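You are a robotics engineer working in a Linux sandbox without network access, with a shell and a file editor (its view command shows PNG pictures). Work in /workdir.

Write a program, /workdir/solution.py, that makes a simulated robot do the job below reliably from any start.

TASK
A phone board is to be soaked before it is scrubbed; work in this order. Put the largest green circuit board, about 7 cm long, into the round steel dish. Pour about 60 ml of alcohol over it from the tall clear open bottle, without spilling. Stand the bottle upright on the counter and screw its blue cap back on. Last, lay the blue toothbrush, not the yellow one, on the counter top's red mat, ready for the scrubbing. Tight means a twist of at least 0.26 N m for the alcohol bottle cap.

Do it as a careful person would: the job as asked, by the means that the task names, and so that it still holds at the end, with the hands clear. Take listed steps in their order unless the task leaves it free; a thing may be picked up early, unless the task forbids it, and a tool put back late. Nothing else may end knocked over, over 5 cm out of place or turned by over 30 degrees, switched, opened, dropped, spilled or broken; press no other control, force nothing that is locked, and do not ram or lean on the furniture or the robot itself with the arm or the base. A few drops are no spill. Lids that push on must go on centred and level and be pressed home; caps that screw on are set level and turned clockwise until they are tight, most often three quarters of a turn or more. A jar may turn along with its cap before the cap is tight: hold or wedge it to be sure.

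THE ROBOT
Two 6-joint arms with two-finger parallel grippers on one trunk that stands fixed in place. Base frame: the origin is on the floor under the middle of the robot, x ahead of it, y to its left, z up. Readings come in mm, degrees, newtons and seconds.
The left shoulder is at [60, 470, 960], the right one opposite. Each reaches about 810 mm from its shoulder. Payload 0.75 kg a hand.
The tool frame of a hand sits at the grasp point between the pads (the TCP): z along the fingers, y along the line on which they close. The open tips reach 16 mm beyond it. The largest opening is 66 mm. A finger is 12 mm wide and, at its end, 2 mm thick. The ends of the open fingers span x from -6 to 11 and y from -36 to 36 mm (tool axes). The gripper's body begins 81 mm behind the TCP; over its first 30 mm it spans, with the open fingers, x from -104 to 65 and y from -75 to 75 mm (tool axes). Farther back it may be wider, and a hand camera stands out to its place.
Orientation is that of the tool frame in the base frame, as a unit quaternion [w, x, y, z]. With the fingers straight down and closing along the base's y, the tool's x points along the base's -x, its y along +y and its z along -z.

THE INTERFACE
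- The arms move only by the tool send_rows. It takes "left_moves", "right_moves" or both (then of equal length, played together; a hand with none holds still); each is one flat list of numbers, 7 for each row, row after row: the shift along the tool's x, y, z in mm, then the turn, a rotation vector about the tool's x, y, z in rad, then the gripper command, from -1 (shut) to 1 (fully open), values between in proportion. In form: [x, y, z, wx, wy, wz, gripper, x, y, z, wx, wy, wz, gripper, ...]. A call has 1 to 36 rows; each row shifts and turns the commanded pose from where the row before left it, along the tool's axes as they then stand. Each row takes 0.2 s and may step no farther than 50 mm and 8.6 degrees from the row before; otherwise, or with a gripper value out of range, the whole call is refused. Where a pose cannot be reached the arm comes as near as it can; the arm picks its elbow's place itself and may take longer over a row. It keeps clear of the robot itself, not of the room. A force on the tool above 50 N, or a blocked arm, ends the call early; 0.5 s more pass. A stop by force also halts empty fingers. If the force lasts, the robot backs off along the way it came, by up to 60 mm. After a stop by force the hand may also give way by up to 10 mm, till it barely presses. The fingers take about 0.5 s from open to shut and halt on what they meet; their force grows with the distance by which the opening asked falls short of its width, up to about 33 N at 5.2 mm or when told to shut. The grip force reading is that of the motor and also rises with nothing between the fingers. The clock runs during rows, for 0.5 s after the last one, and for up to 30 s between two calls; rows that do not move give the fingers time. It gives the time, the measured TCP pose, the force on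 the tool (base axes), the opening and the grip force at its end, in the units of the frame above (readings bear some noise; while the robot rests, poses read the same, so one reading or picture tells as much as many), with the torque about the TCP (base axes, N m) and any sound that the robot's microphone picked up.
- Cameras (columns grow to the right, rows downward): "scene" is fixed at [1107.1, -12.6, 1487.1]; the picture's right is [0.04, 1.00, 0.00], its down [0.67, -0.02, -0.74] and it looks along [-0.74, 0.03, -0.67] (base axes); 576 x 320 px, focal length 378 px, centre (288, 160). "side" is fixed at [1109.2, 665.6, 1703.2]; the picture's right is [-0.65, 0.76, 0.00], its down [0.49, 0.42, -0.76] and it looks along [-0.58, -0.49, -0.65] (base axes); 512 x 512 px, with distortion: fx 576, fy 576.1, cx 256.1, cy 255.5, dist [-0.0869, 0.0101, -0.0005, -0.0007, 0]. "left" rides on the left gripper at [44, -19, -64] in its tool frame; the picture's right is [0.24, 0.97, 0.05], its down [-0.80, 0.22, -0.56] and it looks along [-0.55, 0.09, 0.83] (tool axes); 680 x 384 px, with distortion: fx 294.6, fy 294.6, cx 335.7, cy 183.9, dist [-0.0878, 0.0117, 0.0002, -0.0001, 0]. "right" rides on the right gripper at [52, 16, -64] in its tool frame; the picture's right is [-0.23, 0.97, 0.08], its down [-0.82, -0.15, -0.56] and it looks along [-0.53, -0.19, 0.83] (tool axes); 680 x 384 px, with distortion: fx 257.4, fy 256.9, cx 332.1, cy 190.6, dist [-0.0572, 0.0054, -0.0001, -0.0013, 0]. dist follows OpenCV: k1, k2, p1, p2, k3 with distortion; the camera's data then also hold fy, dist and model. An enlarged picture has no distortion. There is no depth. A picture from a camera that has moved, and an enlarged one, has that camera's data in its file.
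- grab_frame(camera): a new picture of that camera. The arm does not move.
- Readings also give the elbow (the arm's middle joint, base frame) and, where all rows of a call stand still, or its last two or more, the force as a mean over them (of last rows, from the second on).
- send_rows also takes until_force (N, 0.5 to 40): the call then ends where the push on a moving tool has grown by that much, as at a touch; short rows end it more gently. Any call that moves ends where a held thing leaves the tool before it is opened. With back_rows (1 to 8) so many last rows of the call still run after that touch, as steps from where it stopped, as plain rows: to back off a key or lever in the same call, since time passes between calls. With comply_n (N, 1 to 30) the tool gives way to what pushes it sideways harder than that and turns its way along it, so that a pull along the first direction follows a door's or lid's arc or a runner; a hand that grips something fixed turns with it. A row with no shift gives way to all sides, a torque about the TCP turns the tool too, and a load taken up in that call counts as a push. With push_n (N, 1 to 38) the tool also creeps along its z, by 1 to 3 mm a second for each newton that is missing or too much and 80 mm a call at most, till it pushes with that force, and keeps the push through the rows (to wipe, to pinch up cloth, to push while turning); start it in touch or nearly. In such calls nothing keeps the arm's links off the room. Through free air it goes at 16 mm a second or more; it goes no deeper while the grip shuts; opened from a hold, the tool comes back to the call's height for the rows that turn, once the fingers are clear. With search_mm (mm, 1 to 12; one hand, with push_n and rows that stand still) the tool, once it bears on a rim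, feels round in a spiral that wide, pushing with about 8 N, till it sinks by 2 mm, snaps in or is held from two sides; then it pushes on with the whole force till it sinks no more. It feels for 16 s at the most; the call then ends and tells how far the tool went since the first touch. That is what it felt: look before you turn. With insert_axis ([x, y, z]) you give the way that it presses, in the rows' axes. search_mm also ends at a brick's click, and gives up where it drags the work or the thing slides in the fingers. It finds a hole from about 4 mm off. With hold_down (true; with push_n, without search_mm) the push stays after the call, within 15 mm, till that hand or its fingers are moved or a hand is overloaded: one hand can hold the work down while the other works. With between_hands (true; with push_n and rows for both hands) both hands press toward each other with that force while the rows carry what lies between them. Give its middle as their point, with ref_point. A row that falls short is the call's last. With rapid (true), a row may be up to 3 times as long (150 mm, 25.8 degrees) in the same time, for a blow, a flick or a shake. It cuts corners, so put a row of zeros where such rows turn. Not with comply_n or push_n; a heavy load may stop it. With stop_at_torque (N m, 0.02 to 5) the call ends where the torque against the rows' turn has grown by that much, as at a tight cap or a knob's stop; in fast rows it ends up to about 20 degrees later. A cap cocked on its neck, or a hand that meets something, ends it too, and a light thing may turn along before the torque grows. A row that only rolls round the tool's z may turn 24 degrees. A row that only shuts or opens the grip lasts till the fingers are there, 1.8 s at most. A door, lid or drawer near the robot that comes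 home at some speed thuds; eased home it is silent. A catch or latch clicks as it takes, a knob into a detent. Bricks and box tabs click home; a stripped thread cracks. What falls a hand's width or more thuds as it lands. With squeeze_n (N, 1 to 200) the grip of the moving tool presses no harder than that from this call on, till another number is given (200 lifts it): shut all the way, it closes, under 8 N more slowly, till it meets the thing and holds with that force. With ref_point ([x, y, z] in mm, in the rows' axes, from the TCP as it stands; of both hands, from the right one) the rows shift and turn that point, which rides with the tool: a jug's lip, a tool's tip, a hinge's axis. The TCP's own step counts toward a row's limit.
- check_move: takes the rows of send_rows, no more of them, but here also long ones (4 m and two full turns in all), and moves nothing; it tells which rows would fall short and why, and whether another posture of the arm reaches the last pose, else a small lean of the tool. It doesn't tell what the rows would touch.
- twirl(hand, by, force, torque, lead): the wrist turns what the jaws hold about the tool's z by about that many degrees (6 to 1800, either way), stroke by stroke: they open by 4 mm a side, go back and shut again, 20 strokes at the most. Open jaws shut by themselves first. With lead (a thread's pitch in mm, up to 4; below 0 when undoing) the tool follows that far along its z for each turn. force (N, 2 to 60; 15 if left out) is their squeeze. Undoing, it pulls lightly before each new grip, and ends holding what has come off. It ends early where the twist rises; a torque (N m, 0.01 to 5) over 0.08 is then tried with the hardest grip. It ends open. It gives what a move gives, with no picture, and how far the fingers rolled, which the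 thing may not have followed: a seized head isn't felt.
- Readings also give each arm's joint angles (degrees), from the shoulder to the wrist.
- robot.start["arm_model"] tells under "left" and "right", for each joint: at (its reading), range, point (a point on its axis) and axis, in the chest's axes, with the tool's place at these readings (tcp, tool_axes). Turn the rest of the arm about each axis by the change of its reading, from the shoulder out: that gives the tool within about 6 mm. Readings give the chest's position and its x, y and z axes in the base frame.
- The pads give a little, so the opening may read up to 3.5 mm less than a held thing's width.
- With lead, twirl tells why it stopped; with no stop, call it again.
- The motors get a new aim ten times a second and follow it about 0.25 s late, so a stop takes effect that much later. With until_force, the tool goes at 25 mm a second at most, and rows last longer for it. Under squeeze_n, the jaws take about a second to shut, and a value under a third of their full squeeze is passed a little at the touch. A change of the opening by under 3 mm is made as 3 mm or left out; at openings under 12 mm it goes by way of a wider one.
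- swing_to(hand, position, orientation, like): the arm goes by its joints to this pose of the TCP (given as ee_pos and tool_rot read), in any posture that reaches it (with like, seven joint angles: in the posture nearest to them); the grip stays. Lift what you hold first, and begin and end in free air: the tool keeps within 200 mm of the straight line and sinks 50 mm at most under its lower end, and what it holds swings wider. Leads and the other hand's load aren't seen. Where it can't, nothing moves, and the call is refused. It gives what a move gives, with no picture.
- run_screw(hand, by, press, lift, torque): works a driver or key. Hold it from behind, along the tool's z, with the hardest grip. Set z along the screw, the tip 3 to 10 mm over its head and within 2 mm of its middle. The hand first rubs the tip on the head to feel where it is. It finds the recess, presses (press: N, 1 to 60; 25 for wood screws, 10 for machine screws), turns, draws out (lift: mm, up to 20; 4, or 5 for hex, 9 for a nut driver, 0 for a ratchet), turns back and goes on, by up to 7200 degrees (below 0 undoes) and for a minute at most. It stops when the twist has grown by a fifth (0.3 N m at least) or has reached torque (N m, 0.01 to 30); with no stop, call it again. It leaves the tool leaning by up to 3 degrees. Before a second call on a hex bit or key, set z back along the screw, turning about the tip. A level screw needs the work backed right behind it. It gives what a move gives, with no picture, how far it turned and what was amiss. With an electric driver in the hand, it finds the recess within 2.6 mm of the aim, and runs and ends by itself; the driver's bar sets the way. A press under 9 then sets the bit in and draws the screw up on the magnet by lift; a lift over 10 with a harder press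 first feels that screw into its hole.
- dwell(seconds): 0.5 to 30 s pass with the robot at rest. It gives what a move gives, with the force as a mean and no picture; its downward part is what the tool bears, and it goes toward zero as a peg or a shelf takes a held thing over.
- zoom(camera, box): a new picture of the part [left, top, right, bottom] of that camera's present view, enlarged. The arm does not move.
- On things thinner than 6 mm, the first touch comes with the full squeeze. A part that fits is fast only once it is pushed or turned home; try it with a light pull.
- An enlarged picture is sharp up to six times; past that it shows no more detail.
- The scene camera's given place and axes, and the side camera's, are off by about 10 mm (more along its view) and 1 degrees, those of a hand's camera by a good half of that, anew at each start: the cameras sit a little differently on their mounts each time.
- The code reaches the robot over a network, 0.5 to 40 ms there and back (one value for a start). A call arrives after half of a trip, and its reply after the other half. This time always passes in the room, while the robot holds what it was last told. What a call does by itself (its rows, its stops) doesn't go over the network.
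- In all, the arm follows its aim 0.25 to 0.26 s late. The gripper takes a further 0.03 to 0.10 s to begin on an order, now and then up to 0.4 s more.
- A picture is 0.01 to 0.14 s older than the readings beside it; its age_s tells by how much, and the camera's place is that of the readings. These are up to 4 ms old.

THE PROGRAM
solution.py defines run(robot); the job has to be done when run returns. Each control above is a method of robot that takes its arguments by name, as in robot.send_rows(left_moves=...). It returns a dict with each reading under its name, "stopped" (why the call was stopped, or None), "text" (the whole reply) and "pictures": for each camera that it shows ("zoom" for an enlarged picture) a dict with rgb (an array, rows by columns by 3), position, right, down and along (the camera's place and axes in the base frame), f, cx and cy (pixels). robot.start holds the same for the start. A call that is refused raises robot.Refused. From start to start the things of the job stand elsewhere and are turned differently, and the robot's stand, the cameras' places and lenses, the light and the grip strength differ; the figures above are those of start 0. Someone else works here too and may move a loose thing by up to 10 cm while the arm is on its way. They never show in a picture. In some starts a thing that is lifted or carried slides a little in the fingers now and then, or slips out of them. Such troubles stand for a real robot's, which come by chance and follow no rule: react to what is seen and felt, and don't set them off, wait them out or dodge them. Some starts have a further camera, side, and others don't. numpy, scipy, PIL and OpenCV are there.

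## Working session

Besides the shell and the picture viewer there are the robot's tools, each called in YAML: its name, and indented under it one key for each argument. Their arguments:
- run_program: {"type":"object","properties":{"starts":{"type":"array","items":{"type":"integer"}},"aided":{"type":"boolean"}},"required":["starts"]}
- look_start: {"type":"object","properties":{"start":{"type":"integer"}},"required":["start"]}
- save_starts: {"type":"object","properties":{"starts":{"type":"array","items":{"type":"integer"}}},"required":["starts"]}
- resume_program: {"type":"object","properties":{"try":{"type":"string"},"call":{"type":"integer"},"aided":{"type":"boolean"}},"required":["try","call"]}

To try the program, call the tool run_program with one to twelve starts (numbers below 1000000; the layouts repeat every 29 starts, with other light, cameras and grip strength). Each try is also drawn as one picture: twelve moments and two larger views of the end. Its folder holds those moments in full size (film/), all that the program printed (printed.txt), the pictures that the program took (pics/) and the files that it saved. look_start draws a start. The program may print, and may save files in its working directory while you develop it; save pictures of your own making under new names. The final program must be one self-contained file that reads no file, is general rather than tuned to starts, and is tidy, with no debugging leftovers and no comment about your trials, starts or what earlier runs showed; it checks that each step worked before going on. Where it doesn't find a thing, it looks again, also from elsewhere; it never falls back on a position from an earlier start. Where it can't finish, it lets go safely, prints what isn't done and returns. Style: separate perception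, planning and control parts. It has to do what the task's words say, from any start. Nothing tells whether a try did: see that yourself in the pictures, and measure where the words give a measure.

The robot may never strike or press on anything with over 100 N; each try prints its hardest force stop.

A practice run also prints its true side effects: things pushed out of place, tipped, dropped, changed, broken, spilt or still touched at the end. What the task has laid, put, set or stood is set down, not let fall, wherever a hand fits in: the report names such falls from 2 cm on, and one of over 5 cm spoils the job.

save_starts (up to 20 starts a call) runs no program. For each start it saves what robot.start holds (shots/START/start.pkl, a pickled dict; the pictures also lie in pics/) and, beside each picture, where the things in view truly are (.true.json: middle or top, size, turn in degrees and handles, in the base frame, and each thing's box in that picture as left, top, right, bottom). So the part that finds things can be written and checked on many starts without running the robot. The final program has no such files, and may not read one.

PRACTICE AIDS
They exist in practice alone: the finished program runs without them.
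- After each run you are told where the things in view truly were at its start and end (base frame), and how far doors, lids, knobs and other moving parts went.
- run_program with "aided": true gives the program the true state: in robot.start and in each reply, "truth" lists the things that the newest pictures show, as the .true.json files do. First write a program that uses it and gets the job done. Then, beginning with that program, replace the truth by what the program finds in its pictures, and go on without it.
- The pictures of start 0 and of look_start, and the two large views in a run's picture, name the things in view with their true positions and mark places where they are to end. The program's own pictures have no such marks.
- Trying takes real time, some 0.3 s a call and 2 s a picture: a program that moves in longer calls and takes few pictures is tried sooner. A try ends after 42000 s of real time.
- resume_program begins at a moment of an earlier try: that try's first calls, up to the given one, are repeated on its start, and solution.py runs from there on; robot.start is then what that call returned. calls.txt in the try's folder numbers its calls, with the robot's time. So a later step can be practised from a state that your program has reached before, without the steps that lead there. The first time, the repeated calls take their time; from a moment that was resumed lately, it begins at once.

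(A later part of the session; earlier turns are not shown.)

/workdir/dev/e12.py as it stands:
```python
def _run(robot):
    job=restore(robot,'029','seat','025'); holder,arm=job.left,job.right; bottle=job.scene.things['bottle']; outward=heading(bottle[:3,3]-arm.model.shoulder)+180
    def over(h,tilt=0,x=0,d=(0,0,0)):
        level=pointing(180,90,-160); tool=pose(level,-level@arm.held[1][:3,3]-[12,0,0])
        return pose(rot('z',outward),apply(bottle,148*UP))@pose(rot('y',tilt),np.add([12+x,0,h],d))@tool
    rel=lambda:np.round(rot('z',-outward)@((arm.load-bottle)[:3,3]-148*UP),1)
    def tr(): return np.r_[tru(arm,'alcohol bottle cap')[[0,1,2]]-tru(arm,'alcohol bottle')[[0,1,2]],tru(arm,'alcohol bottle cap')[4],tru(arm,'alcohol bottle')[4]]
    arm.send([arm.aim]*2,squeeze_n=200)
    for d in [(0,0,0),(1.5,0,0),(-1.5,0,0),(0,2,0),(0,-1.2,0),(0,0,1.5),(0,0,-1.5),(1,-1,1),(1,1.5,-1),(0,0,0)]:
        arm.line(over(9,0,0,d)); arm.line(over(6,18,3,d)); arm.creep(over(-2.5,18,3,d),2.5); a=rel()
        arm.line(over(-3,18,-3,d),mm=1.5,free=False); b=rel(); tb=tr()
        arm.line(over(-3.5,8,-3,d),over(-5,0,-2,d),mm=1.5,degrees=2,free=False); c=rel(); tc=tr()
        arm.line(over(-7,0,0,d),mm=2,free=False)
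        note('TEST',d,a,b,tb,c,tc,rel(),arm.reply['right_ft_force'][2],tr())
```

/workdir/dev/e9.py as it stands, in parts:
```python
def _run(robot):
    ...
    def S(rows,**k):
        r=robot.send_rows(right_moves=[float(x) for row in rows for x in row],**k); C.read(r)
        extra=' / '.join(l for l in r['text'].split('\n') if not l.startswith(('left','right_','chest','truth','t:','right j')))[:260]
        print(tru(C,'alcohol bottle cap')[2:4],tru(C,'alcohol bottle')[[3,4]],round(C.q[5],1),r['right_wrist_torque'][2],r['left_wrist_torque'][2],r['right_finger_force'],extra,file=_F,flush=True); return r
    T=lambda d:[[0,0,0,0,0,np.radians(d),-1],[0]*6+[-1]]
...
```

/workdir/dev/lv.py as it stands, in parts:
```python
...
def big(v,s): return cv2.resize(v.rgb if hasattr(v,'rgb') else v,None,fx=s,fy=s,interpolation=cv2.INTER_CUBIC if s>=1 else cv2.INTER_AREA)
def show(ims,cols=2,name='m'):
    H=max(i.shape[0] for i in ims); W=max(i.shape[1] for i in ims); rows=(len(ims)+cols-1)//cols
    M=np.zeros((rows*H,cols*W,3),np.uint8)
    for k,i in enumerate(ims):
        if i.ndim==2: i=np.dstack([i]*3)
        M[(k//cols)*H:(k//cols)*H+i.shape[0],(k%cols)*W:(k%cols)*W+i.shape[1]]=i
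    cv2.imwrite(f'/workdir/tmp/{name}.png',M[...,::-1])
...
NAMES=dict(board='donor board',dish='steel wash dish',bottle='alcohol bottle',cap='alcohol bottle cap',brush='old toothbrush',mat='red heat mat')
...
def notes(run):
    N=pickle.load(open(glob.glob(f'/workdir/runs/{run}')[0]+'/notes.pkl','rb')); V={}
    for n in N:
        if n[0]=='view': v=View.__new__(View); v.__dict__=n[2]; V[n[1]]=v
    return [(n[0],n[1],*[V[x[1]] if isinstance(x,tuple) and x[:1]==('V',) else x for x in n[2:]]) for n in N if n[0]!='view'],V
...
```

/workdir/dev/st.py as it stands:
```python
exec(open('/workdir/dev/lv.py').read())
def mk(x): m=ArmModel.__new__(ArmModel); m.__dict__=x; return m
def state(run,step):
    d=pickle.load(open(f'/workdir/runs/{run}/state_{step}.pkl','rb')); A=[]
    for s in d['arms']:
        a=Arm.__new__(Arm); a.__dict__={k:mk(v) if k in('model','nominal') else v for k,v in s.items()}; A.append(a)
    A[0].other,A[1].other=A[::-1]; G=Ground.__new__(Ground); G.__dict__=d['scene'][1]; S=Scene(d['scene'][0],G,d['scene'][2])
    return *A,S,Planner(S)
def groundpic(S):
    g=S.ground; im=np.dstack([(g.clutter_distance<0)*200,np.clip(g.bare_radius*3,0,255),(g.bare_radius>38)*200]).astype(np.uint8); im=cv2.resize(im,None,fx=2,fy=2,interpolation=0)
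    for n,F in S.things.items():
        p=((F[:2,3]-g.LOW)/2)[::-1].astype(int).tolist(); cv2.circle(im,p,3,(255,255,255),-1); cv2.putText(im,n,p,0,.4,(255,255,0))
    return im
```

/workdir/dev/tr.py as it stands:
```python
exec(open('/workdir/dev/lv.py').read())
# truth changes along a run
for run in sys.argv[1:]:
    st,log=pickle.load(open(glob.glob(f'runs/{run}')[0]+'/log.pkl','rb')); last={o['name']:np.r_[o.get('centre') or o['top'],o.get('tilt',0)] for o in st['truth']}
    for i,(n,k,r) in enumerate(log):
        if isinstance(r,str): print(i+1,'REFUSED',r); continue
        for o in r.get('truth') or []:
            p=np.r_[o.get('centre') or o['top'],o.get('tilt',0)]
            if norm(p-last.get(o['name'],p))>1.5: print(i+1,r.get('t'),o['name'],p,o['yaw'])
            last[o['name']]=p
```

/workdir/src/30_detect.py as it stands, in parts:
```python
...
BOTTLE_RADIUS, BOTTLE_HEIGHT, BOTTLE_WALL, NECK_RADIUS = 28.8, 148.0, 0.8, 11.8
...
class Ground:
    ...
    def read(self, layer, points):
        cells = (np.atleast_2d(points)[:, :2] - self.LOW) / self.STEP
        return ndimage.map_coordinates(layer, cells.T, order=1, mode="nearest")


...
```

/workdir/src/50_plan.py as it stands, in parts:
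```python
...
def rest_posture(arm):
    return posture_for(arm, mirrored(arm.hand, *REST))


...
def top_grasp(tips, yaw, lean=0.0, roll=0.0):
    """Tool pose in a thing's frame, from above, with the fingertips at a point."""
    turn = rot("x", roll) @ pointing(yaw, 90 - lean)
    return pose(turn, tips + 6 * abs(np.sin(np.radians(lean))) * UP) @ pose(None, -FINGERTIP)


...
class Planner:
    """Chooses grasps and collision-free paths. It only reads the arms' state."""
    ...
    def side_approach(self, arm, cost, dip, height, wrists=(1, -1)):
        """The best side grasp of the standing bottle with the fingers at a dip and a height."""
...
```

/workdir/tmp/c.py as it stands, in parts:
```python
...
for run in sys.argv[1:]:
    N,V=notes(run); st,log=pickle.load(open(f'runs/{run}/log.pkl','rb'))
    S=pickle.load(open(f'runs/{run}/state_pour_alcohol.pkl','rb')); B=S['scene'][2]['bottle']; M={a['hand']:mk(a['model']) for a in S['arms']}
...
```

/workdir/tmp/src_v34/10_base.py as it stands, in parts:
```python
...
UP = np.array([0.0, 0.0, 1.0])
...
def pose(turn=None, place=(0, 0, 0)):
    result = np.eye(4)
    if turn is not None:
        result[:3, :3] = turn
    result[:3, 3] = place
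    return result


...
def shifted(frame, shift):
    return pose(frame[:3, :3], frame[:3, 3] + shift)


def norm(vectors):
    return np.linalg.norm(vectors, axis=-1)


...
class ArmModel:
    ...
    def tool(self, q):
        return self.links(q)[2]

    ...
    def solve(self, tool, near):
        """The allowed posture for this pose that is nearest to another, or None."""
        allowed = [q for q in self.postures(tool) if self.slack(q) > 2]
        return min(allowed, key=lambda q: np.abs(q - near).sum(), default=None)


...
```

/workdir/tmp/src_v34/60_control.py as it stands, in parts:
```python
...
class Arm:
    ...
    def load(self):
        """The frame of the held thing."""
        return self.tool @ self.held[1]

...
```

run_program:
  starts: [118,119,120,121,122,123,125,127,128,131]
  aided: true

```text
start 118: the program ran to its end; ended at 537 s after 288 calls; force stops 0; side effects: none; picture: runs/037_start118/film.png
truly, at the start (base frame, mm): donor board middle [347.0, 354.0, 779.0], turned 123.0 degrees; steel wash dish middle [450.0, 104.0, 799.0], turned 74.0 degrees; alcohol bottle middle [417.0, -85.0, 851.0], turned -177.0 degrees; repair counter top [646.0, 172.0, 778.0], turned 94.0 degrees; old toothbrush middle [467.0, -425.0, 785.0], turned -110.0 degrees; red heat mat top [611.0, -74.0, 779.0], turned 94.0 degrees; alcohol bottle cap middle [401.0, -155.0, 785.0], turned 63.0 degrees; black glue cap middle [565.0, 160.0, 789.0], turned -86.0 degrees; black glue tube middle [568.0, 119.0, 784.0], turned -86.0 degrees; clear glue cap middle [600.0, 162.0, 789.0], turned -86.0 degrees; clear glue tube middle [603.0, 122.0, 784.0], turned -86.0 degrees; hex screwdriver middle [645.0, 144.0, 828.0], turned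 94.0 degrees; cross screwdriver middle [650.0, 82.0, 828.0], turned 94.0 degrees; tripoint screwdriver middle [649.0, 126.0, 828.0], turned 94.0 degrees; star screwdriver middle [651.0, 103.0, 828.0], turned 94.0 degrees; screwdriver block middle [649.0, 114.0, 797.0], turned 94.0 degrees
truly, at the end (base frame, mm): donor board middle [456.0, 108.0, 783.0], turned 118.0 degrees; steel wash dish middle [450.0, 104.0, 799.0], turned 74.0 degrees; alcohol bottle middle [367.0, -44.0, 851.0], turned 155.0 degrees; repair counter top [646.0, 172.0, 778.0], turned 94.0 degrees; old toothbrush middle [607.0, -72.0, 787.0], turned -85.0 degrees; red heat mat top [610.0, -74.0, 779.0], turned 94.0 degrees; cell charger plug middle [583.0, 426.0, 810.0], turned 94.0 degrees; screen warmer plug middle [589.0, 337.0, 810.0], turned 94.0 degrees; UV lamp plug middle [576.0, 514.0, 810.0], turned 94.0 degrees; dispenser dish middle [644.0, -293.0, 876.0], slid to -0.0 (shut 0.0, open 5.0); alcohol bottle cap middle [367.0, -44.0, 921.0], turned -63.0 degrees; sponge middle [587.0, -502.0, 794.0]; hot-air station plug middle [648.0, -389.0, 810.0], turned 94.0 degrees; alcohol dispenser middle [644.0, -293.0, 822.0], turned 105.0 degrees; cell charger cord middle [656.0, 444.0, 798.0]; black glue cap middle [565.0, 160.0, 789.0], turned -86.0 degrees
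truly, parts that move: dispenser dish slides from 0 (shut) to 5 (open) mm: -0 at the start, -0 to -0 on the way, -0 at the end
Trouble: the left arm stopped: stopped in row 9 (left hand): the held thing left the tool; the commanded pose is now the measured one.
Trouble: the left arm stopped: stopped in row 6 (left hand): the held thing left the tool; the commanded pose is now the measured one.
Poured 57 ml.
Done.

start 119: the program ran to its end; ended at 512 s after 272 calls; force stops 0; side effects: none; picture: runs/037_start119/film.png
truly, at the start (base frame, mm): donor board middle [277.0, 267.0, 776.0], turned 163.0 degrees; steel wash dish middle [344.0, 123.0, 795.0], turned 56.0 degrees; alcohol bottle middle [479.0, -58.0, 848.0], turned 166.0 degrees; repair counter top [616.0, 217.0, 774.0], turned 96.0 degrees; old toothbrush middle [425.0, -191.0, 781.0], turned -153.0 degrees; red heat mat top [584.0, -32.0, 775.0], turned 99.0 degrees; alcohol bottle cap middle [358.0, -105.0, 782.0], turned 149.0 degrees; black glue cap middle [535.0, 201.0, 785.0], turned -84.0 degrees; black glue tube middle [539.0, 162.0, 780.0], turned -84.0 degrees; dispenser dish middle [636.0, -257.0, 872.0], slid to -0.0 (shut 0.0, open 5.0); hex screwdriver middle [615.0, 191.0, 828.0], turned 96.0 degrees; star screwdriver middle [620.0, 148.0, 828.0], turned 96.0 degrees; tripoint screwdriver middle [620.0, 172.0, 828.0], turned 96.0 degrees; cross screwdriver middle [622.0, 124.0, 828.0], turned 96.0 degrees; clear glue cap middle [570.0, 205.0, 785.0], turned -84.0 degrees; clear glue tube middle [574.0, 166.0, 780.0], turned -84.0 degrees
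truly, at the end (base frame, mm): donor board middle [350.0, 127.0, 779.0], turned 118.0 degrees; steel wash dish middle [344.0, 123.0, 795.0], turned 56.0 degrees; alcohol bottle middle [418.0, -22.0, 848.0], turned 179.0 degrees; repair counter top [616.0, 217.0, 774.0], turned 96.0 degrees; old toothbrush middle [577.0, -31.0, 783.0], turned -81.0 degrees; red heat mat top [583.0, -32.0, 775.0], turned 99.0 degrees; screen warmer plug middle [555.0, 381.0, 806.0], turned 96.0 degrees; cell charger plug middle [546.0, 469.0, 806.0], turned 96.0 degrees; earpiece drawer middle [546.0, 651.0, 937.0], slid to -0.0 (shut 0.0, open 90.0); UV lamp plug middle [537.0, 557.0, 806.0], turned 96.0 degrees; motor drawer middle [546.0, 651.0, 888.0], slid to 0.0 (shut 0.0, open 90.0); sponge middle [565.0, -466.0, 790.0]; dispenser dish middle [636.0, -257.0, 872.0], slid to -0.0 (shut 0.0, open 5.0); hot-air station plug middle [633.0, -344.0, 806.0], turned 96.0 degrees; shield drawer middle [546.0, 651.0, 839.0], slid to 0.0 (shut 0.0, open 90.0); ringer drawer middle [538.0, 732.0, 937.0], slid to 0.0 (shut 0.0, open 90.0)
truly, parts that move: dispenser dish slides from 0 (shut) to 5 (open) mm: -0 at the start, -0 to -0 on the way, -0 at the end; earpiece drawer slides from 0 (shut) to 90 (open) mm: -0 at the start, -0 to -0 on the way, -0 at the end; motor drawer slides from 0 (shut) to 90 (open) mm: 0 at the start, 0 to 0 on the way, 0 at the end; shield drawer slides from 0 (shut) to 90 (open) mm: 0 at the start, 0 to 0 on the way, 0 at the end; ringer drawer slides from 0 (shut) to 90 (open) mm: 0 at the start, 0 to 0 on the way, 0 at the end
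Trouble: the board isn't where it was.
Trouble: the left hand missed the board.
Trouble: the board isn't where it was.
Poured 62 ml.
Done.

start 120: the program ran to its end; ended at 578 s after 311 calls; force stops 0; side effects: none; picture: runs/037_start120/film.png
truly, at the start (base frame, mm): donor board middle [450.0, 180.0, 784.0], turned -161.0 degrees; steel wash dish middle [454.0, 6.0, 803.0], turned 53.0 degrees; alcohol bottle middle [373.0, -103.0, 856.0], turned -159.0 degrees; repair counter top [681.0, 102.0, 782.0], turned 85.0 degrees; old toothbrush middle [487.0, -399.0, 789.0], turned -115.0 degrees; red heat mat top [604.0, -133.0, 784.0], turned 86.0 degrees; alcohol bottle cap middle [389.0, -180.0, 790.0], turned 41.0 degrees; black glue tube middle [596.0, 62.0, 790.0], turned -95.0 degrees; black glue cap middle [599.0, 107.0, 795.0], turned -95.0 degrees; dispenser dish middle [609.0, -361.0, 881.0], slid to -0.0 (shut 0.0, open 5.0); cross screwdriver middle [670.0, 8.0, 838.0], turned 85.0 degrees
truly, at the end (base frame, mm): donor board middle [452.0, 13.0, 788.0], turned 170.0 degrees; steel wash dish middle [454.0, 6.0, 803.0], turned 53.0 degrees; alcohol bottle middle [366.0, -72.0, 856.0], turned -158.0 degrees; repair counter top [681.0, 102.0, 782.0], turned 85.0 degrees; old toothbrush middle [601.0, -134.0, 791.0], turned -93.0 degrees; red heat mat top [604.0, -133.0, 784.0], turned 86.0 degrees; dispenser dish middle [609.0, -361.0, 881.0], slid to -0.0 (shut 0.0, open 5.0); alcohol bottle cap middle [366.0, -72.0, 926.0], turned -80.0 degrees; hot-air station plug middle [595.0, -453.0, 815.0], turned 85.0 degrees; sponge middle [525.0, -554.0, 799.0]; alcohol dispenser middle [609.0, -361.0, 827.0],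 turned 126.0 degrees; cell charger plug middle [658.0, 363.0, 815.0], turned 85.0 degrees; UV lamp plug middle [665.0, 451.0, 815.0], turned 85.0 degrees; screen warmer plug middle [650.0, 274.0, 815.0], turned 85.0 degrees; flux tub lid middle [653.0, -293.0, 812.0], turned 85.0 degrees; flux tub middle [653.0, -293.0, 798.0], turned 85.0 degrees
truly, parts that move: dispenser dish slides from 0 (shut) to 5 (open) mm: -0 at the start, -0 to -0 on the way, -0 at the end; sim tray drawer slides from 0 (shut) to 90 (open) mm: 0 at the start, 0 to 0 on the way, 0 at the end
Trouble: OpenCV(4.12.0) /io/opencv/modules/imgproc/src/imgwarp.cpp:1703: error: (-215:Assertion failed) !_map1.empty() in function 'remap'
.
Trouble: OpenCV(4.12.0) /io/opencv/modules/imgproc/src/imgwarp.cpp:1703: error: (-215:Assertion failed) !_map1.empty() in function 'remap'
.
Trouble: only 55 ml are poured.
Poured 55 ml.
Done.

start 121: the program ran to its end; ended at 418 s after 234 calls; force stops 0; side effects: none; picture: runs/037_start121/film.png
truly, at the start (base frame, mm): donor board middle [453.0, 247.0, 775.0], turned 62.0 degrees; steel wash dish middle [458.0, -1.0, 794.0], turned -87.0 degrees; alcohol bottle middle [445.0, -113.0, 847.0], turned 131.0 degrees; repair counter top [706.0, 26.0, 773.0], turned 86.0 degrees; old toothbrush middle [562.0, -422.0, 780.0], turned -87.0 degrees; red heat mat top [638.0, -213.0, 775.0], turned 86.0 degrees; alcohol bottle cap middle [419.0, -258.0, 781.0], turned 118.0 degrees; black glue cap middle [625.0, 24.0, 785.0], turned -94.0 degrees; black glue tube middle [622.0, -15.0, 780.0], turned -94.0 degrees
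truly, at the end (base frame, mm): donor board middle [462.0, 4.0, 779.0], turned 109.0 degrees; steel wash dish middle [458.0, -1.0, 794.0], turned -87.0 degrees; alcohol bottle middle [404.0, -141.0, 847.0], turned 128.0 degrees; repair counter top [706.0, 26.0, 773.0], turned 86.0 degrees; old toothbrush middle [633.0, -215.0, 782.0], turned -93.0 degrees; red heat mat top [638.0, -213.0, 775.0], turned 86.0 degrees; alcohol bottle cap middle [404.0, -141.0, 917.0], turned -15.0 degrees; dispenser dish middle [645.0, -447.0, 872.0], slid to -0.0 (shut 0.0, open 5.0); alcohol dispenser middle [645.0, -447.0, 818.0], turned 43.0 degrees; hot-air station plug middle [629.0, -530.0, 806.0], turned 86.0 degrees; UV lamp plug middle [685.0, 374.0, 806.0], turned 86.0 degrees; cell charger plug middle [679.0, 287.0, 806.0], turned 86.0 degrees; flux tub lid middle [684.0, -372.0, 803.0], turned 89.0 degrees; sponge middle [583.0, -630.0, 789.0]
truly, parts that move: dispenser dish slides from 0 (shut) to 5 (open) mm: -0 at the start, -0 to -0 on the way, -0 at the end
Poured 59 ml.
Done.

start 122: the program ran to its end; ended at 577 s after 311 calls; force stops 0; side effects: none; picture: runs/037_start122/film.png
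truly, at the start (base frame, mm): donor board middle [338.0, 303.0, 788.0], turned -3.0 degrees; steel wash dish middle [350.0, 53.0, 807.0], turned -69.0 degrees; alcohol bottle middle [395.0, -61.0, 860.0], turned -174.0 degrees; repair counter top [639.0, 144.0, 786.0], turned 94.0 degrees; old toothbrush middle [488.0, -214.0, 793.0], turned -56.0 degrees; red heat mat top [603.0, -102.0, 788.0], turned 94.0 degrees; alcohol bottle cap middle [392.0, -169.0, 794.0], turned 91.0 degrees; black glue cap middle [558.0, 137.0, 799.0], turned -86.0 degrees; black glue tube middle [561.0, 92.0, 793.0], turned -86.0 degrees; clear glue cap middle [593.0, 139.0, 799.0], turned -86.0 degrees; hex screwdriver middle [638.0, 117.0, 838.0], turned 94.0 degrees; clear glue tube middle [596.0, 94.0, 793.0], turned -86.0 degrees; tripoint screwdriver middle [642.0, 98.0, 838.0], turned 94.0 degrees; screen warmer plug middle [584.0, 310.0, 819.0], turned 94.0 degrees; star screwdriver middle [644.0, 74.0, 838.0], turned 94.0 degrees; cross screwdriver middle [644.0, 53.0, 838.0], turned 94.0 degrees
truly, at the end (base frame, mm): donor board middle [353.0, 43.0, 792.0], turned -10.0 degrees; steel wash dish middle [350.0, 53.0, 807.0], turned -69.0 degrees; alcohol bottle middle [412.0, -56.0, 860.0], turned -130.0 degrees; repair counter top [639.0, 144.0, 786.0], turned 94.0 degrees; old toothbrush middle [600.0, -99.0, 795.0], turned -88.0 degrees; red heat mat top [602.0, -102.0, 788.0], turned 94.0 degrees; cell charger plug middle [578.0, 399.0, 819.0], turned 94.0 degrees; UV lamp plug middle [572.0, 487.0, 819.0], turned 94.0 degrees; dispenser dish middle [638.0, -330.0, 884.0], slid to -0.0 (shut 0.0, open 5.0); screen warmer plug middle [584.0, 310.0, 819.0], turned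 94.0 degrees; alcohol bottle cap middle [412.0, -56.0, 929.0], turned -14.0 degrees; hot-air station plug middle [636.0, -417.0, 819.0], turned 94.0 degrees; alcohol dispenser middle [638.0, -330.0, 831.0], turned 154.0 degrees; sponge middle [611.0, -539.0, 802.0]; cell charger cord middle [652.0, 416.0, 806.0]; flux tub lid middle [664.0, -251.0, 816.0], turned 114.0 degrees
truly, parts that move: dispenser dish slides from 0 (shut) to 5 (open) mm: -0 at the start, -0 to -0 on the way, -0 at the end
Trouble: the level in the bottle can't be seen.
Trouble: the level in the bottle can't be seen.
Trouble: the level in the bottle can't be seen.
Trouble: the level in the bottle can't be seen.
Poured 58 ml.
Done.

start 123: the program ran to its end; ended at 416 s after 227 calls; force stops 0; side effects: none; picture: runs/037_start123/film.png
truly, at the start (base frame, mm): donor board middle [342.0, 322.0, 780.0], turned -36.0 degrees; steel wash dish middle [437.0, 199.0, 800.0], turned 137.0 degrees; alcohol bottle middle [405.0, -7.0, 852.0], turned 142.0 degrees; repair counter top [611.0, 165.0, 779.0], turned 94.0 degrees; old toothbrush middle [427.0, -358.0, 786.0], turned -56.0 degrees; red heat mat top [552.0, -79.0, 780.0], turned 93.0 degrees; alcohol bottle cap middle [362.0, -162.0, 786.0], turned 151.0 degrees; black glue cap middle [530.0, 157.0, 791.0], turned -86.0 degrees; black glue tube middle [533.0, 113.0, 786.0], turned -86.0 degrees; clear glue cap middle [564.0, 159.0, 791.0], turned -86.0 degrees; hex screwdriver middle [612.0, 142.0, 833.0], turned 94.0 degrees; tripoint screwdriver middle [614.0, 120.0, 833.0], turned 94.0 degrees; clear glue tube middle [567.0, 115.0, 786.0], turned -86.0 degrees; star screwdriver middle [615.0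, 95.0, 833.0], turned 94.0 degrees; cross screwdriver middle [614.0, 72.0, 833.0], turned 94.0 degrees; screen warmer plug middle [555.0, 331.0, 811.0], turned 94.0 degrees
truly, at the end (base frame, mm): donor board middle [433.0, 191.0, 784.0], turned -70.0 degrees; steel wash dish middle [438.0, 199.0, 800.0], turned 137.0 degrees; alcohol bottle middle [335.0, -42.0, 852.0], turned 147.0 degrees; repair counter top [611.0, 165.0, 779.0], turned 94.0 degrees; old toothbrush middle [549.0, -82.0, 788.0], turned -88.0 degrees; red heat mat top [552.0, -79.0, 780.0], turned 93.0 degrees; earpiece drawer middle [556.0, 602.0, 942.0], slid to 0.0 (shut 0.0, open 90.0); cell charger plug middle [549.0, 420.0, 811.0], turned 94.0 degrees; screen warmer plug middle [555.0, 331.0, 811.0], turned 94.0 degrees; UV lamp plug middle [543.0, 507.0, 811.0], turned 94.0 degrees; dispenser dish middle [610.0, -302.0, 877.0], slid to -0.0 (shut 0.0, open 5.0); sponge middle [548.0, -509.0, 795.0]; hot-air station plug middle [609.0, -396.0, 811.0], turned 94.0 degrees; alcohol bottle cap middle [335.0, -42.0, 922.0], turned 44.0 degrees; alcohol dispenser middle [610.0, -302.0, 823.0], turned 127.0 degrees; cell charger cord middle [623.0, 437.0, 799.0]
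truly, parts that move: earpiece drawer slides from 0 (shut) to 90 (open) mm: 0 at the start, 0 to 0 on the way, 0 at the end; dispenser dish slides from 0 (shut) to 5 (open) mm: -0 at the start, -0 to -0 on the way, -0 at the end
Poured 61 ml.
Done.

start 125: the program ran to its end; ended at 301 s after 141 calls; force stops 0; side effects: none; picture: runs/037_start125/film.png
truly, at the start (base frame, mm): donor board middle [337.0, 173.0, 783.0], turned 160.0 degrees; steel wash dish middle [442.0, 118.0, 802.0], turned 89.0 degrees; alcohol bottle middle [514.0, -62.0, 855.0], turned -145.0 degrees; repair counter top [665.0, 81.0, 781.0], turned 89.0 degrees; old toothbrush middle [402.0, -349.0, 788.0], turned -86.0 degrees; red heat mat top [609.0, -161.0, 783.0], turned 89.0 degrees; alcohol bottle cap middle [374.0, -213.0, 789.0], turned 61.0 degrees; black glue cap middle [584.0, 81.0, 794.0], turned -91.0 degrees; black glue tube middle [583.0, 35.0, 788.0], turned -91.0 degrees; clear glue cap middle [619.0, 80.0, 794.0], turned -91.0 degrees; screen warmer plug middle [623.0, 251.0, 814.0], turned 89.0 degrees; clear glue tube middle [618.0, 35.0, 788.0], turned -91.0 degrees; hex screwdriver middle [662.0, 53.0, 831.0], turned 89.0 degrees; tripoint screwdriver middle [664.0, 35.0, 831.0], turned 89.0 degrees; star screwdriver middle [663.0, 12.0, 831.0], turned 89.0 degrees; cross screwdriver middle [661.0, -9.0, 831.0], turned 89.0 degrees
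truly, at the end (base frame, mm): donor board middle [339.0, 173.0, 783.0], turned 159.0 degrees; steel wash dish middle [500.0, 197.0, 802.0], turned 89.0 degrees; alcohol bottle middle [514.0, -62.0, 855.0], turned -145.0 degrees; repair counter top [665.0, 81.0, 781.0], turned 89.0 degrees; old toothbrush middle [402.0, -349.0, 788.0], turned -86.0 degrees; red heat mat top [609.0, -161.0, 783.0], turned 89.0 degrees; alcohol bottle cap middle [374.0, -213.0, 789.0], turned 61.0 degrees; dispenser dish middle [640.0, -393.0, 879.0], slid to -0.0 (shut 0.0, open 5.0); cell charger plug middle [625.0, 340.0, 814.0], turned 89.0 degrees; hot-air station plug middle [617.0, -478.0, 814.0], turned 89.0 degrees; sponge middle [540.0, -574.0, 797.0]; alcohol dispenser middle [640.0, -393.0, 826.0], turned 93.0 degrees; screen warmer plug middle [623.0, 251.0, 814.0], turned 89.0 degrees; flux tub lid middle [662.0, -314.0, 811.0], turned 85.0 degrees; flux tub middle [662.0, -314.0, 797.0], turned 85.0 degrees
truly, parts that move: dispenser dish slides from 0 (shut) to 5 (open) mm: -0 at the start, -0 to -0 on the way, -0 at the end; motor drawer slides from 0 (shut) to 90 (open) mm: 0 at the start, 0 to 0 on the way, 0 at the end
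Trouble: the dish isn't where it was.
Trouble: the dish is nowhere to be seen.
Trouble: the left hand can't get at the dish.
Trouble: the left hand can't get at the dish.
Trouble: the left hand can't get at the dish.
Trouble: the left hand can't get at the dish.
Trouble: the left hand can't get at the dish.
Trouble: the left hand can't get at the dish.
Not done: put the board into the dish; pour the alcohol over it; stand the bottle on the counter; screw its cap on; lay the blue toothbrush on the mat.

start 127: the program ran to its end; ended at 464 s after 262 calls; force stops 0; side effects: none; picture: runs/037_start127/film.png
truly, at the start (base frame, mm): donor board middle [319.0, 292.0, 782.0], turned 138.0 degrees; steel wash dish middle [350.0, 52.0, 802.0], turned -131.0 degrees; alcohol bottle middle [470.0, -125.0, 854.0], turned -13.0 degrees; repair counter top [653.0, 87.0, 780.0], turned 96.0 degrees; old toothbrush middle [486.0, -307.0, 787.0], turned -84.0 degrees; red heat mat top [625.0, -162.0, 782.0], turned 97.0 degrees; alcohol bottle cap middle [400.0, -231.0, 788.0], turned 74.0 degrees; black glue cap middle [573.0, 76.0, 793.0], turned -84.0 degrees; dispenser dish middle [677.0, -381.0, 879.0], slid to -0.0 (shut 0.0, open 5.0); black glue tube middle [577.0, 32.0, 788.0], turned -84.0 degrees; clear glue cap middle [607.0, 79.0, 793.0], turned -84.0 degrees; screen warmer plug middle [591.0, 251.0, 813.0], turned 96.0 degrees; hex screwdriver middle [653.0, 61.0, 833.0], turned 96.0 degrees; clear glue tube middle [612.0, 36.0, 788.0], turned -84.0 degrees; tripoint screwdriver middle [658.0, 42.0, 833.0], turned 96.0 degrees; alcohol dispenser middle [677.0, -381.0, 825.0], turned 82.0 degrees
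truly, at the end (base frame, mm): donor board middle [356.0, 57.0, 786.0], turned 139.0 degrees; steel wash dish middle [350.0, 52.0, 802.0], turned -131.0 degrees; alcohol bottle middle [399.0, -110.0, 854.0], turned -25.0 degrees; repair counter top [653.0, 87.0, 780.0], turned 96.0 degrees; old toothbrush middle [623.0, -163.0, 789.0], turned -83.0 degrees; red heat mat top [625.0, -161.0, 782.0], turned 97.0 degrees; earpiece drawer middle [581.0, 521.0, 944.0], slid to 0.0 (shut 0.0, open 90.0); motor drawer middle [581.0, 521.0, 895.0], slid to 0.0 (shut 0.0, open 90.0); alcohol bottle cap middle [399.0, -110.0, 924.0], turned -37.0 degrees; ringer drawer middle [572.0, 602.0, 944.0], slid to 0.0 (shut 0.0, open 90.0); UV lamp plug middle [572.0, 427.0, 813.0], turned 96.0 degrees; cell charger plug middle [582.0, 339.0, 813.0], turned 96.0 degrees; shield drawer middle [581.0, 521.0, 846.0], slid to 0.0 (shut 0.0, open 90.0); usb drawer middle [572.0, 602.0, 895.0], slid to 0.0 (shut 0.0, open 90.0); rear cam drawer middle [564.0, 682.0, 944.0], slid to 0.0 (shut 0.0, open 90.0); screen warmer plug middle [591.0, 251.0, 813.0], turned 96.0 degrees
truly, parts that move: dispenser dish slides from 0 (shut) to 5 (open) mm: -0 at the start, -0 to -0 on the way, -0 at the end; earpiece drawer slides from 0 (shut) to 90 (open) mm: 0 at the start, 0 to 0 on the way, 0 at the end; motor drawer slides from 0 (shut) to 90 (open) mm: 0 at the start, 0 to 0 on the way, 0 at the end; ringer drawer slides from 0 (shut) to 90 (open) mm: 0 at the start, 0 to 0 on the way, 0 at the end; shield drawer slides from 0 (shut) to 90 (open) mm: 0 at the start, 0 to 0 on the way, 0 at the end; usb drawer slides from 0 (shut) to 90 (open) mm: 0 at the start, 0 to 0 on the way, 0 at the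 end; rear cam drawer slides from 0 (shut) to 90 (open) mm: 0 at the start, 0 to 0 on the way, 0 at the end; memory drawer slides from 0 (shut) to 90 (open) mm: 0 at the start, 0 to 0 on the way, 0 at the end
Trouble: the right arm doesn't reach.
Trouble: the right arm doesn't reach.
Trouble: the right arm doesn't reach.
Poured 63 ml.
Done.

start 128: the program ran to its end; ended at 468 s after 250 calls; force stops 0; side effects: none; picture: runs/037_start128/film.png
truly, at the start (base frame, mm): donor board middle [323.0, 161.0, 790.0], turned 72.0 degrees; steel wash dish middle [384.0, 3.0, 809.0], turned -156.0 degrees; alcohol bottle middle [511.0, -104.0, 862.0], turned -121.0 degrees; repair counter top [664.0, 149.0, 788.0], turned 95.0 degrees; old toothbrush middle [561.0, -348.0, 795.0], turned -69.0 degrees; red heat mat top [624.0, -100.0, 790.0], turned 100.0 degrees; alcohol bottle cap middle [416.0, -175.0, 796.0], turned 45.0 degrees; black glue tube middle [586.0, 95.0, 794.0], turned -85.0 degrees; black glue cap middle [583.0, 135.0, 799.0], turned -85.0 degrees; clear glue tube middle [621.0, 98.0, 794.0], turned -85.0 degrees; clear glue cap middle [618.0, 138.0, 799.0], turned -85.0 degrees; hex screwdriver middle [663.0, 120.0, 837.0], turned 95.0 degrees; cross screwdriver middle [668.0, 59.0, 837.0], turned 95.0 degrees; star screwdriver middle [669.0, 79.0, 837.0], turned 95.0 degrees; tripoint screwdriver middle [667.0, 102.0, 837.0], turned 95.0 degrees; screwdriver block middle [667.0, 91.0, 806.0], turned 95.0 degrees
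truly, at the end (base frame, mm): donor board middle [394.0, 4.0, 793.0], turned 66.0 degrees; steel wash dish middle [384.0, 4.0, 809.0], turned -156.0 degrees; alcohol bottle middle [465.0, -85.0, 862.0], turned -124.0 degrees; repair counter top [664.0, 149.0, 788.0], turned 95.0 degrees; old toothbrush middle [623.0, -102.0, 797.0], turned 101.0 degrees; red heat mat top [621.0, -101.0, 790.0], turned 100.0 degrees; cell charger plug middle [598.0, 402.0, 821.0], turned 95.0 degrees; UV lamp plug middle [591.0, 490.0, 821.0], turned 95.0 degrees; screen warmer plug middle [605.0, 314.0, 821.0], turned 95.0 degrees; alcohol bottle cap middle [465.0, -85.0, 931.0], turned -148.0 degrees; dispenser dish middle [685.0, -327.0, 886.0], slid to -0.0 (shut 0.0, open 5.0); hot-air station plug middle [670.0, -413.0, 821.0], turned 95.0 degrees; cell charger cord middle [672.0, 420.0, 808.0]; alcohol dispenser middle [685.0, -327.0, 833.0], turned 116.0 degrees
truly, parts that move: dispenser dish slides from 0 (shut) to 5 (open) mm: -0 at the start, -0 to -0 on the way, -0 at the end
Poured 57 ml.
Done.

start 131: the program ran to its end; ended at 912 s after 497 calls; force stops 0; side effects: alcohol bottle/cap on the floor; alcohol bottle/cap was dropped, not set down; picture: runs/037_start131/film.png
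truly, at the start (base frame, mm): donor board middle [473.0, 249.0, 782.0], turned -53.0 degrees; steel wash dish middle [394.0, -22.0, 801.0], turned -47.0 degrees; alcohol bottle middle [489.0, -159.0, 854.0], turned 66.0 degrees; repair counter top [704.0, 105.0, 780.0], turned 87.0 degrees; old toothbrush middle [472.0, -413.0, 787.0], turned -119.0 degrees; red heat mat top [617.0, -140.0, 782.0], turned 91.0 degrees; alcohol bottle cap middle [421.0, -173.0, 788.0], turned 57.0 degrees; dispenser dish middle [651.0, -361.0, 878.0], slid to -0.0 (shut 0.0, open 5.0); black glue cap middle [622.0, 102.0, 791.0], turned -93.0 degrees; black glue tube middle [621.0, 62.0, 786.0], turned -93.0 degrees
truly, at the end (base frame, mm): donor board middle [404.0, -23.0, 786.0], turned 49.0 degrees; steel wash dish middle [395.0, -19.0, 801.0], turned -47.0 degrees; alcohol bottle middle [373.0, -226.0, 854.0], turned 12.0 degrees; repair counter top [704.0, 105.0, 780.0], turned 87.0 degrees; old toothbrush middle [472.0, -413.0, 787.0], turned -119.0 degrees; red heat mat top [617.0, -140.0, 782.0], turned 91.0 degrees; cross screwdriver middle [698.0, 36.0, 834.0], turned 91.0 degrees; star screwdriver middle [700.0, 58.0, 834.0], turned 91.0 degrees; tripoint screwdriver middle [699.0, 83.0, 834.0], turned 91.0 degrees; hex screwdriver middle [696.0, 106.0, 834.0], turned 91.0 degrees; black glue tube middle [621.0, 62.0, 786.0], turned -93.0 degrees; black glue cap middle [622.0, 102.0, 791.0], turned -93.0 degrees; clear glue cap middle [657.0, 100.0, 791.0], turned -93.0 degrees; clear glue tube middle [656.0, 60.0, 786.0], turned -93.0 degrees; screwdriver block middle [698.0, 71.0, 800.0], turned 91.0 degrees
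truly, parts that move: dispenser dish slides from 0 (shut) to 5 (open) mm: -0 at the start, -0 to -0 on the way, -0 at the end; shield drawer slides from 0 (shut) to 90 (open) mm: 0 at the start, 0 to 0 on the way, 0 at the end; sim tray drawer slides from 0 (shut) to 90 (open) mm: 0 at the start, 0 to 0 on the way, 0 at the end
Poured 62 ml.
Trouble: the left hand can't get at the bottle.
Trouble: the left hand can't get at the bottle.
Trouble: the left hand can't get at the bottle.
Trouble: the left hand can't get at the bottle.
Trouble: the left hand can't get at the bottle.
Trouble: the left hand can't get at the bottle.
Trouble: the cap isn't where it was.
Trouble: the right arm has no free way.
Not done: screw its cap on; lay the blue toothbrush on the mat.
```

```bash
cd /workdir && export OMP_NUM_THREADS=1; sed -n '/step stand/,$p' runs/037_start131/notes.txt | grep -v -E " (touch|creep|fingers) " | cut -c1-120 | awk 'NR<22 || NR>62'; python dev/tr.py 037_start131 | grep cap | cut -c1-90 | awk 'NR<8 || NR>30'
```

```text
128 253.1 step stand_bottle 
130 256.7 stand 73.27 8
143 279.9 confirm bottle inf 0.97 [-0.2  1.3  0.2] 0.00 V143
143 279.9 step screw_cap_on 
144 284.1 stand 68.76 8
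146 290.8 confirm bottle inf 0.95 [ 0.6 -1.1 -0.3] 0.00 V146
148 292.6 confirm bottle inf 0.93 [-0.2  0.   0.2] 0.00 V148
152 299.6 hold bottle 54.50
153 299.6 stand 79.35 8
166 318.3 confirm bottle inf 0.94 [3.1 0.8 0.2] 0.00 V166
170 328.6 confirm cap 0.64 1.00 [-0.4  0.4  0. ] 0.00 V170
172 330.4 confirm cap 0.60 1.00 [0.  0.3 0. ] 0.00 V172
176 337.4 hold cap 28.70
178 343.7 TROUBLE the left hand can't get at the bottle Trouble
192 368.5 stand 69.73 7
194 375.1 confirm bottle inf 0.94 [-0.1  0.  -0.3] 0.00 V194
196 376.9 confirm bottle inf 0.95 [-0.1 -0.3  0.3] 0.00 V196
200 383.4 hold bottle 54.50
201 383.4 stand 75.00 7
214 402.4 confirm bottle inf 0.95 [2.6 0.2 0. ] 0.00 V214
218 412.5 confirm cap 0.64 1.00 [-0.4 -0.2  0. ] 0.00 V218
421 776.1 hold cap 28.40
423 782.6 TROUBLE the left hand can't get at the bottle Trouble
436 806.6 stand 59.36 8
438 812.2 confirm bottle inf 0.97 [-0.1  1.5 -0.3] 0.00 V438
440 814.0 confirm bottle inf 0.94 [-0.3 -0.3  0.2] 0.00 V440
444 820.5 hold bottle 53.80
445 820.5 stand 63.30 8
457 838.2 confirm bottle inf 0.98 [-0.1  1.   0.3] 0.00 V457
461 847.5 confirm cap -0.35 0.00 [-6. -8.  0.] 0.00 V461
461 847.5 TROUBLE the cap isn't where it was Trouble
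470 865.0 locate cap 2 0.21 0.21 [ 276.3 -182.1  779.1] 0.00
472 870.1 locate cap 3 0.15 0.12 [ 415.  -279.   779.1] 0.00
472 870.1 confirm cap -0.35 0.00 [14. 12.  0.] 0.00 V472
495 908.8 TROUBLE the right arm has no free way Trouble
177 339.3 alcohol bottle cap [ 423. -172.  813.    0.] 57.0
178 343.7 alcohol bottle cap [ 349. -401. 1080.    0.] 22.0
181 351.1 alcohol bottle cap [ 423. -171.  814.    0.] 57.0
182 352.6 alcohol bottle cap [ 421. -170.  807.    1.] 58.0
183 354.1 alcohol bottle cap [ 422. -172.  800.    0.] 57.0
184 355.6 alcohol bottle cap [ 421. -173.  795.    0.] 57.0
185 357.2 alcohol bottle cap [ 422. -173.  788.    0.] 57.0
379 700.2 alcohol bottle cap [ 426. -170.  813.    0.] 61.0
380 701.8 alcohol bottle cap [ 425. -169.  805.    1.] 61.0
381 703.3 alcohol bottle cap [ 429. -170.  800.    0.] 61.0
382 704.8 alcohol bottle cap [ 427. -172.  796.    0.] 61.0
383 706.3 alcohol bottle cap [ 427. -172.  788.    0.] 61.0
422 778.0 alcohol bottle cap [ 428. -173.  812.    0.] 62.0
423 782.6 alcohol bottle cap [ 348. -403. 1080.    0.] 102.0
426 790.2 alcohol bottle cap [ 430. -171.  813.    0.] 65.0
427 791.8 alcohol bottle cap [ 429. -169.  806.    1.] 66.0
428 793.3 alcohol bottle cap [ 430. -171.  797.    0.] 66.0
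429 794.8 alcohol bottle cap [ 430. -172.  794.    0.] 65.0
430 796.4 alcohol bottle cap [ 430. -171.  788.    1.] 66.0
433 800.0 alcohol bottle cap [ 430. -165.  788.    1.] 66.0
434 802.1 alcohol bottle cap [ 430. -165.  834.    1.] 65.0
435 805.2 alcohol bottle cap [ 344. -399. 1077.    0.] 106.0
```

```bash
cd /workdir && grep -h POURED runs/037_start*/notes.txt | cut -d' ' -f4- | tr '\n' ';'; echo; grep -h -E "hooked" runs/037_start*/notes.txt | cut -d' ' -f4- | tr '\n' ';'; echo;  grep -h -E "turned" runs/037_start*/notes.txt | cut -d' ' -f4- | tr '\n' ';'
```

```text
126.60 90.34 94.09 90.58 11.00 ;94.09 66.80 69.46 93.74 15.00 ;144.82 106.34 104.92 88.88 11.00 ;104.92 80.27 82.76 91.44 9.50 ;125.12 87.29 90.64 90.93 11.00 ;90.64 65.08 70.93 93.86 14.50 ;70.93 65.00 70.44 94.11 21.00 ;70.44 64.32 70.44 95.95 33.00 ;70.44 65.13 70.44 98.06 44.50 ;70.44 65.39 69.95 97.94 44.50 ;171.92 134.45 120.19 86.03 11.00 ;120.19 109.62 112.81 86.62 -4.00 ;169.45 130.53 128.08 86.43 11.00 ;128.08 109.27 111.33 88.13 8.50 ;123.15 83.62 83.25 91.35 11.00 ;83.25 61.96 None 93.69 10.50 ;165.02 127.90 122.17 86.68 11.00 ;122.17 104.26 101.97 88.26 5.00 ;122.17 86.32 78.82 91.03 11.00 ;78.82 62.83 68.47 92.55 3.00 ;68.47 61.68 65.52 93.19 10.00 ;159.60 120.05 118.72 87.49 11.00 ;118.72 96.57 109.85 89.61 9.50 ;109.85 99.59 98.03 90.80 26.00 ;
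[ 0.2  0.4 -7.3] ;[ 0.9  0.3 -6.2] ;[-0.7  0.1 -7.1] ;[ 0.2  1.4 -6.6] ;[-1.1  0.4 -1.2] ;[-1.2 -0.3 -2.7] ;[-0.2  0.9 -5.2] ;[ 0.4  0.4 -6.4] ;[ 0.2 -0.4 -6. ] ;[ 0.4 -0.5 -8.9] ;
True 280.40 ;True 276.70 ;True 273.50 ;True 285.40 ;True 278.00 ;True 278.00 ;True 271.20 ;True 300.70 ;
```

```bash
cd /workdir && export OMP_NUM_THREADS=1; cat > tmp/a.py <<'EOF'
exec(open('/workdir/dev/st.py').read())
run='037_start131'
L,R,S,P=state(run,'screw_cap_on'); st,log=pickle.load(open(f'runs/{run}/log.pkl','rb'))
for i in [*range(383,389),*range(429,439)]:
    n,k,r=log[i-1]; T={o['name']:o for o in r.get('truth') or []}; c=T.get(NAMES['cap'])
    if 'right_joint angles' in r: R.read(r); print(i,n,r['t'],R.tool[:3,3],R.gap,r['right_finger_force'],r['right_ft_force'],c and c['centre'],k.get('right_moves',[0])[-1])
del S.things['bottle']; L.q=L.goal=rest_posture(L); R.q=R.goal=rest_posture(R)
print({k:v[:2,3].round() for k,v in S.things.items()})
for x in range(340,560,10):
    s=''
    for y in range(-280,60,10):
        p=np.array([x,y,S.counter]); Q=Planner(replace(S,things={**S.things,'bottle':pose(None,p)})); Q.scene.things.pop('cap')
        over = shifted(top_grasp((BOTTLE_HEIGHT + 22) * UP, 0), p)
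        if S.ground.read(S.ground.bare_radius,p)[0]<38: s+='#'
        elif norm(p-S.things['dish'][:3,3])<88: s+='D'
        elif R.model.solve(over,R.q) is None: s+='r'
        else:
            c=Q.side_approach(L,0,10,72).cost; s+='.' if c==np.inf else ('0123456789','abcdefghij')[int(norm(p-S.things['cap'][:3,3])<75)][min(int(c/10),9)]
    print(x,s)
EOF
python tmp/a.py
```

```text
383 send_rows 706.3 [ 416.76 -171.29  796.26] 28.4 15.7 [1.7, 2.3, 6.0] [427.0, -172.0, 788.0] -1.0
384 send_rows 707.6 [ 417.2  -170.89  796.22] 28.4 16.1 [2.4, 3.1, 8.7] [428.0, -172.0, 788.0] -1.0
385 send_rows 709.0 [ 417.72 -170.5   796.19] 28.4 15.7 [4.4, 3.5, 10.9] [428.0, -172.0, 788.0] -1.0
386 send_rows 709.9 [ 417.55 -170.81  796.36] 28.4 16.1 [0.2, 0.6, -2.2] [428.0, -172.0, 788.0] -1.0
387 send_rows 711.2 [ 418.24 -170.87  796.43] 42.2 0.1 [8.7, 7.7, -2.1] [428.0, -172.0, 788.0] 0.2727272727272727
388 send_rows 713.4 [ 419.45 -170.8   840.81] 42.2 0.1 [-1.2, -2.4, -10.3] [428.0, -172.0, 788.0] 0.2727272727272727
429 send_rows 794.8 [ 421.1  -170.15  805.21] 28.1 16.4 [3.3, 3.1, 5.7] [430.0, -172.0, 794.0] -1.0
430 send_rows 796.4 [ 421.09 -169.83  799.05] 28.1 16.2 [2.8, 3.4, 7.3] [430.0, -171.0, 788.0] -1.0
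431 send_rows 797.7 [ 421.52 -169.52  798.93] 28.1 16.3 [5.8, 5.1, 12.2] [430.0, -171.0, 788.0] -1.0
432 send_rows 798.6 [ 421.81 -169.56  799.11] 28.1 16.4 [8.8, 7.8, -0.2] [431.0, -171.0, 788.0] -1.0
433 send_rows 800.0 [ 422.31 -169.66  799.17] 42.2 0.0 [9.1, 6.7, -0.4] [430.0, -165.0, 788.0] 0.2727272727272727
434 send_rows 802.1 [ 422.2  -170.27  844.96] 42.2 0.0 [-1.7, -2.1, -8.8] [430.0, -165.0, 834.0] 0.2727272727272727
435 send_rows 805.2 [ 340.8  -400.64 1088.17] 42.2 0.1 [12.6, 4.3, 4.6] [344.0, -399.0, 1077.0] 0.2727272727272727
436 send_rows 806.6 [ 340.63 -400.74 1088.18] 66.0 0.1 [11.3, 3.4, 4.7] None 1.0
437 send_rows 812.2 [ 342.7  -290.85  852.53] 66.0 0.0 [4.8, 0.9, 6.5] None 1.0
{'dish': array([387., -18.]), 'cap': array([ 413., -171.]), 'brush': array([ 462., -412.]), 'mat': array([ 610., -138.])}
340 ##################################
350 ##################################
360 ...###############################
370 ......bbbbbbbbcbccDDDDDDDDDDD#####
380 ......cbbbbbbbcce.DDDDDDDDDDDDDDDD
390 .......bbbbbbcdee.DDDDDDDDDDDDDDDD
400 .......ccbbcccbd..DDDDDDDDDDDDDDDD
410 ........bbaaace...DDDDDDDDDDDDDDDD
420 ........dbaaccbe...DDDDDDDDDDDDDDD
430 .........bccccd....DDDDDDDDDDDDDDD
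440 ..........bbcdce....DDDDDDDDDDDDDD
450 ...........cedd.....3DDDDDDDDDDDDr
460 ...........fbded..332rDDDDDDDDDDrr
470 .............fe..221rrrrDDDDDDrrrr
480 ................321rrrrrrrrrrrrrrr
490 ...............53rrrrrrrrrrrrrrrrr
500 ................rrrrrrrrrrrrrrrrrr
510 ...............rrrrrrrrrrrrrrrrrrr
520 ..........#################rrrrrrr
530 .###########################rrrrrr
540 #############################rrrrr
550 #############################rrrrr
```

```bash
cd /workdir && export OMP_NUM_THREADS=1; grep -v -E " (touch|creep|fingers) " runs/037_start125/notes.txt | cut -c1-120 | sed -n 2,30p; cat > tmp/a.py <<'EOF'
exec(open('/workdir/dev/st.py').read())
N,V=notes('037_start125'); print([k for k in V if k>52])
ks=[k for k in V if k>60]
show([big(V[k],.6) for k in ks[:4]+ks[-4:]],4)
EOF
python tmp/a.py
```

```text
52 92.2 calibrated 0.23 255
52 92.2 locate board 24 0.67 1.00 [332.  174.  786.5] 156.00
52 92.2 locate dish 24 0.49 0.97 [434.3 119.4 784.5] 0.00
52 92.2 locate bottle 24 0.67 0.77 [507.3 -60.5 784. ] 0.00
52 92.2 locate cap 24 0.84 0.99 [ 367.7 -212.3  782.4] 0.00
52 92.2 locate brush 24 0.72 0.99 [ 396.  -344.   783.6] -85.71
52 92.2 locate mat 24 0.72 1.00 [ 604.  -158.   786.5] 87.00
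52 92.2 step put_board_in_dish 
55 118.1 confirm board 0.16 0.96 [-0.3 -0.   0.9] 4.30 V55
65 133.8 hold board 7.70
68 138.5 confirm dish inf 0.21 [2.4 0.6 0. ] 0.00 V68
68 138.5 TROUBLE the dish isn't where it was Trouble
75 152.7 locate dish 2 0.19 0.90 [492.4 200.  783.8] 0.00
78 164.3 locate dish 3 0.19 0.91 [492.  200.3 783.8] 0.00
78 164.3 confirm dish inf 0.15 [0.8 3.7 0. ] 0.00 V78
92 197.7 locate dish 6 0.20 0.60 [ 260.1 -390.7  783.8] 0.00
92 197.7 TROUBLE the dish is nowhere to be seen Trouble
99 211.2 locate dish 2 0.15 0.95 [491.8 198.9 783.8] 0.00
102 222.9 locate dish 3 0.16 0.95 [491.6 199.1 783.8] 0.00
102 222.9 confirm dish inf 0.09 [-1.2  3.1  0. ] 0.00 V102
116 257.0 locate dish 6 0.21 0.66 [ 260.1 -390.3  783.8] 0.00
116 257.0 TROUBLE the left hand can't get at the dish Trouble
119 262.5 TROUBLE the left hand can't get at the dish Trouble
121 265.6 TROUBLE the left hand can't get at the dish Trouble
123 268.7 TROUBLE the left hand can't get at the dish Trouble
125 271.7 TROUBLE the left hand can't get at the dish Trouble
127 274.8 TROUBLE the left hand can't get at the dish Trouble
[55, 68, 73, 75, 78, 81, 83, 85, 87, 89, 91, 97, 99, 102, 105, 107, 109, 111, 113, 115]
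```

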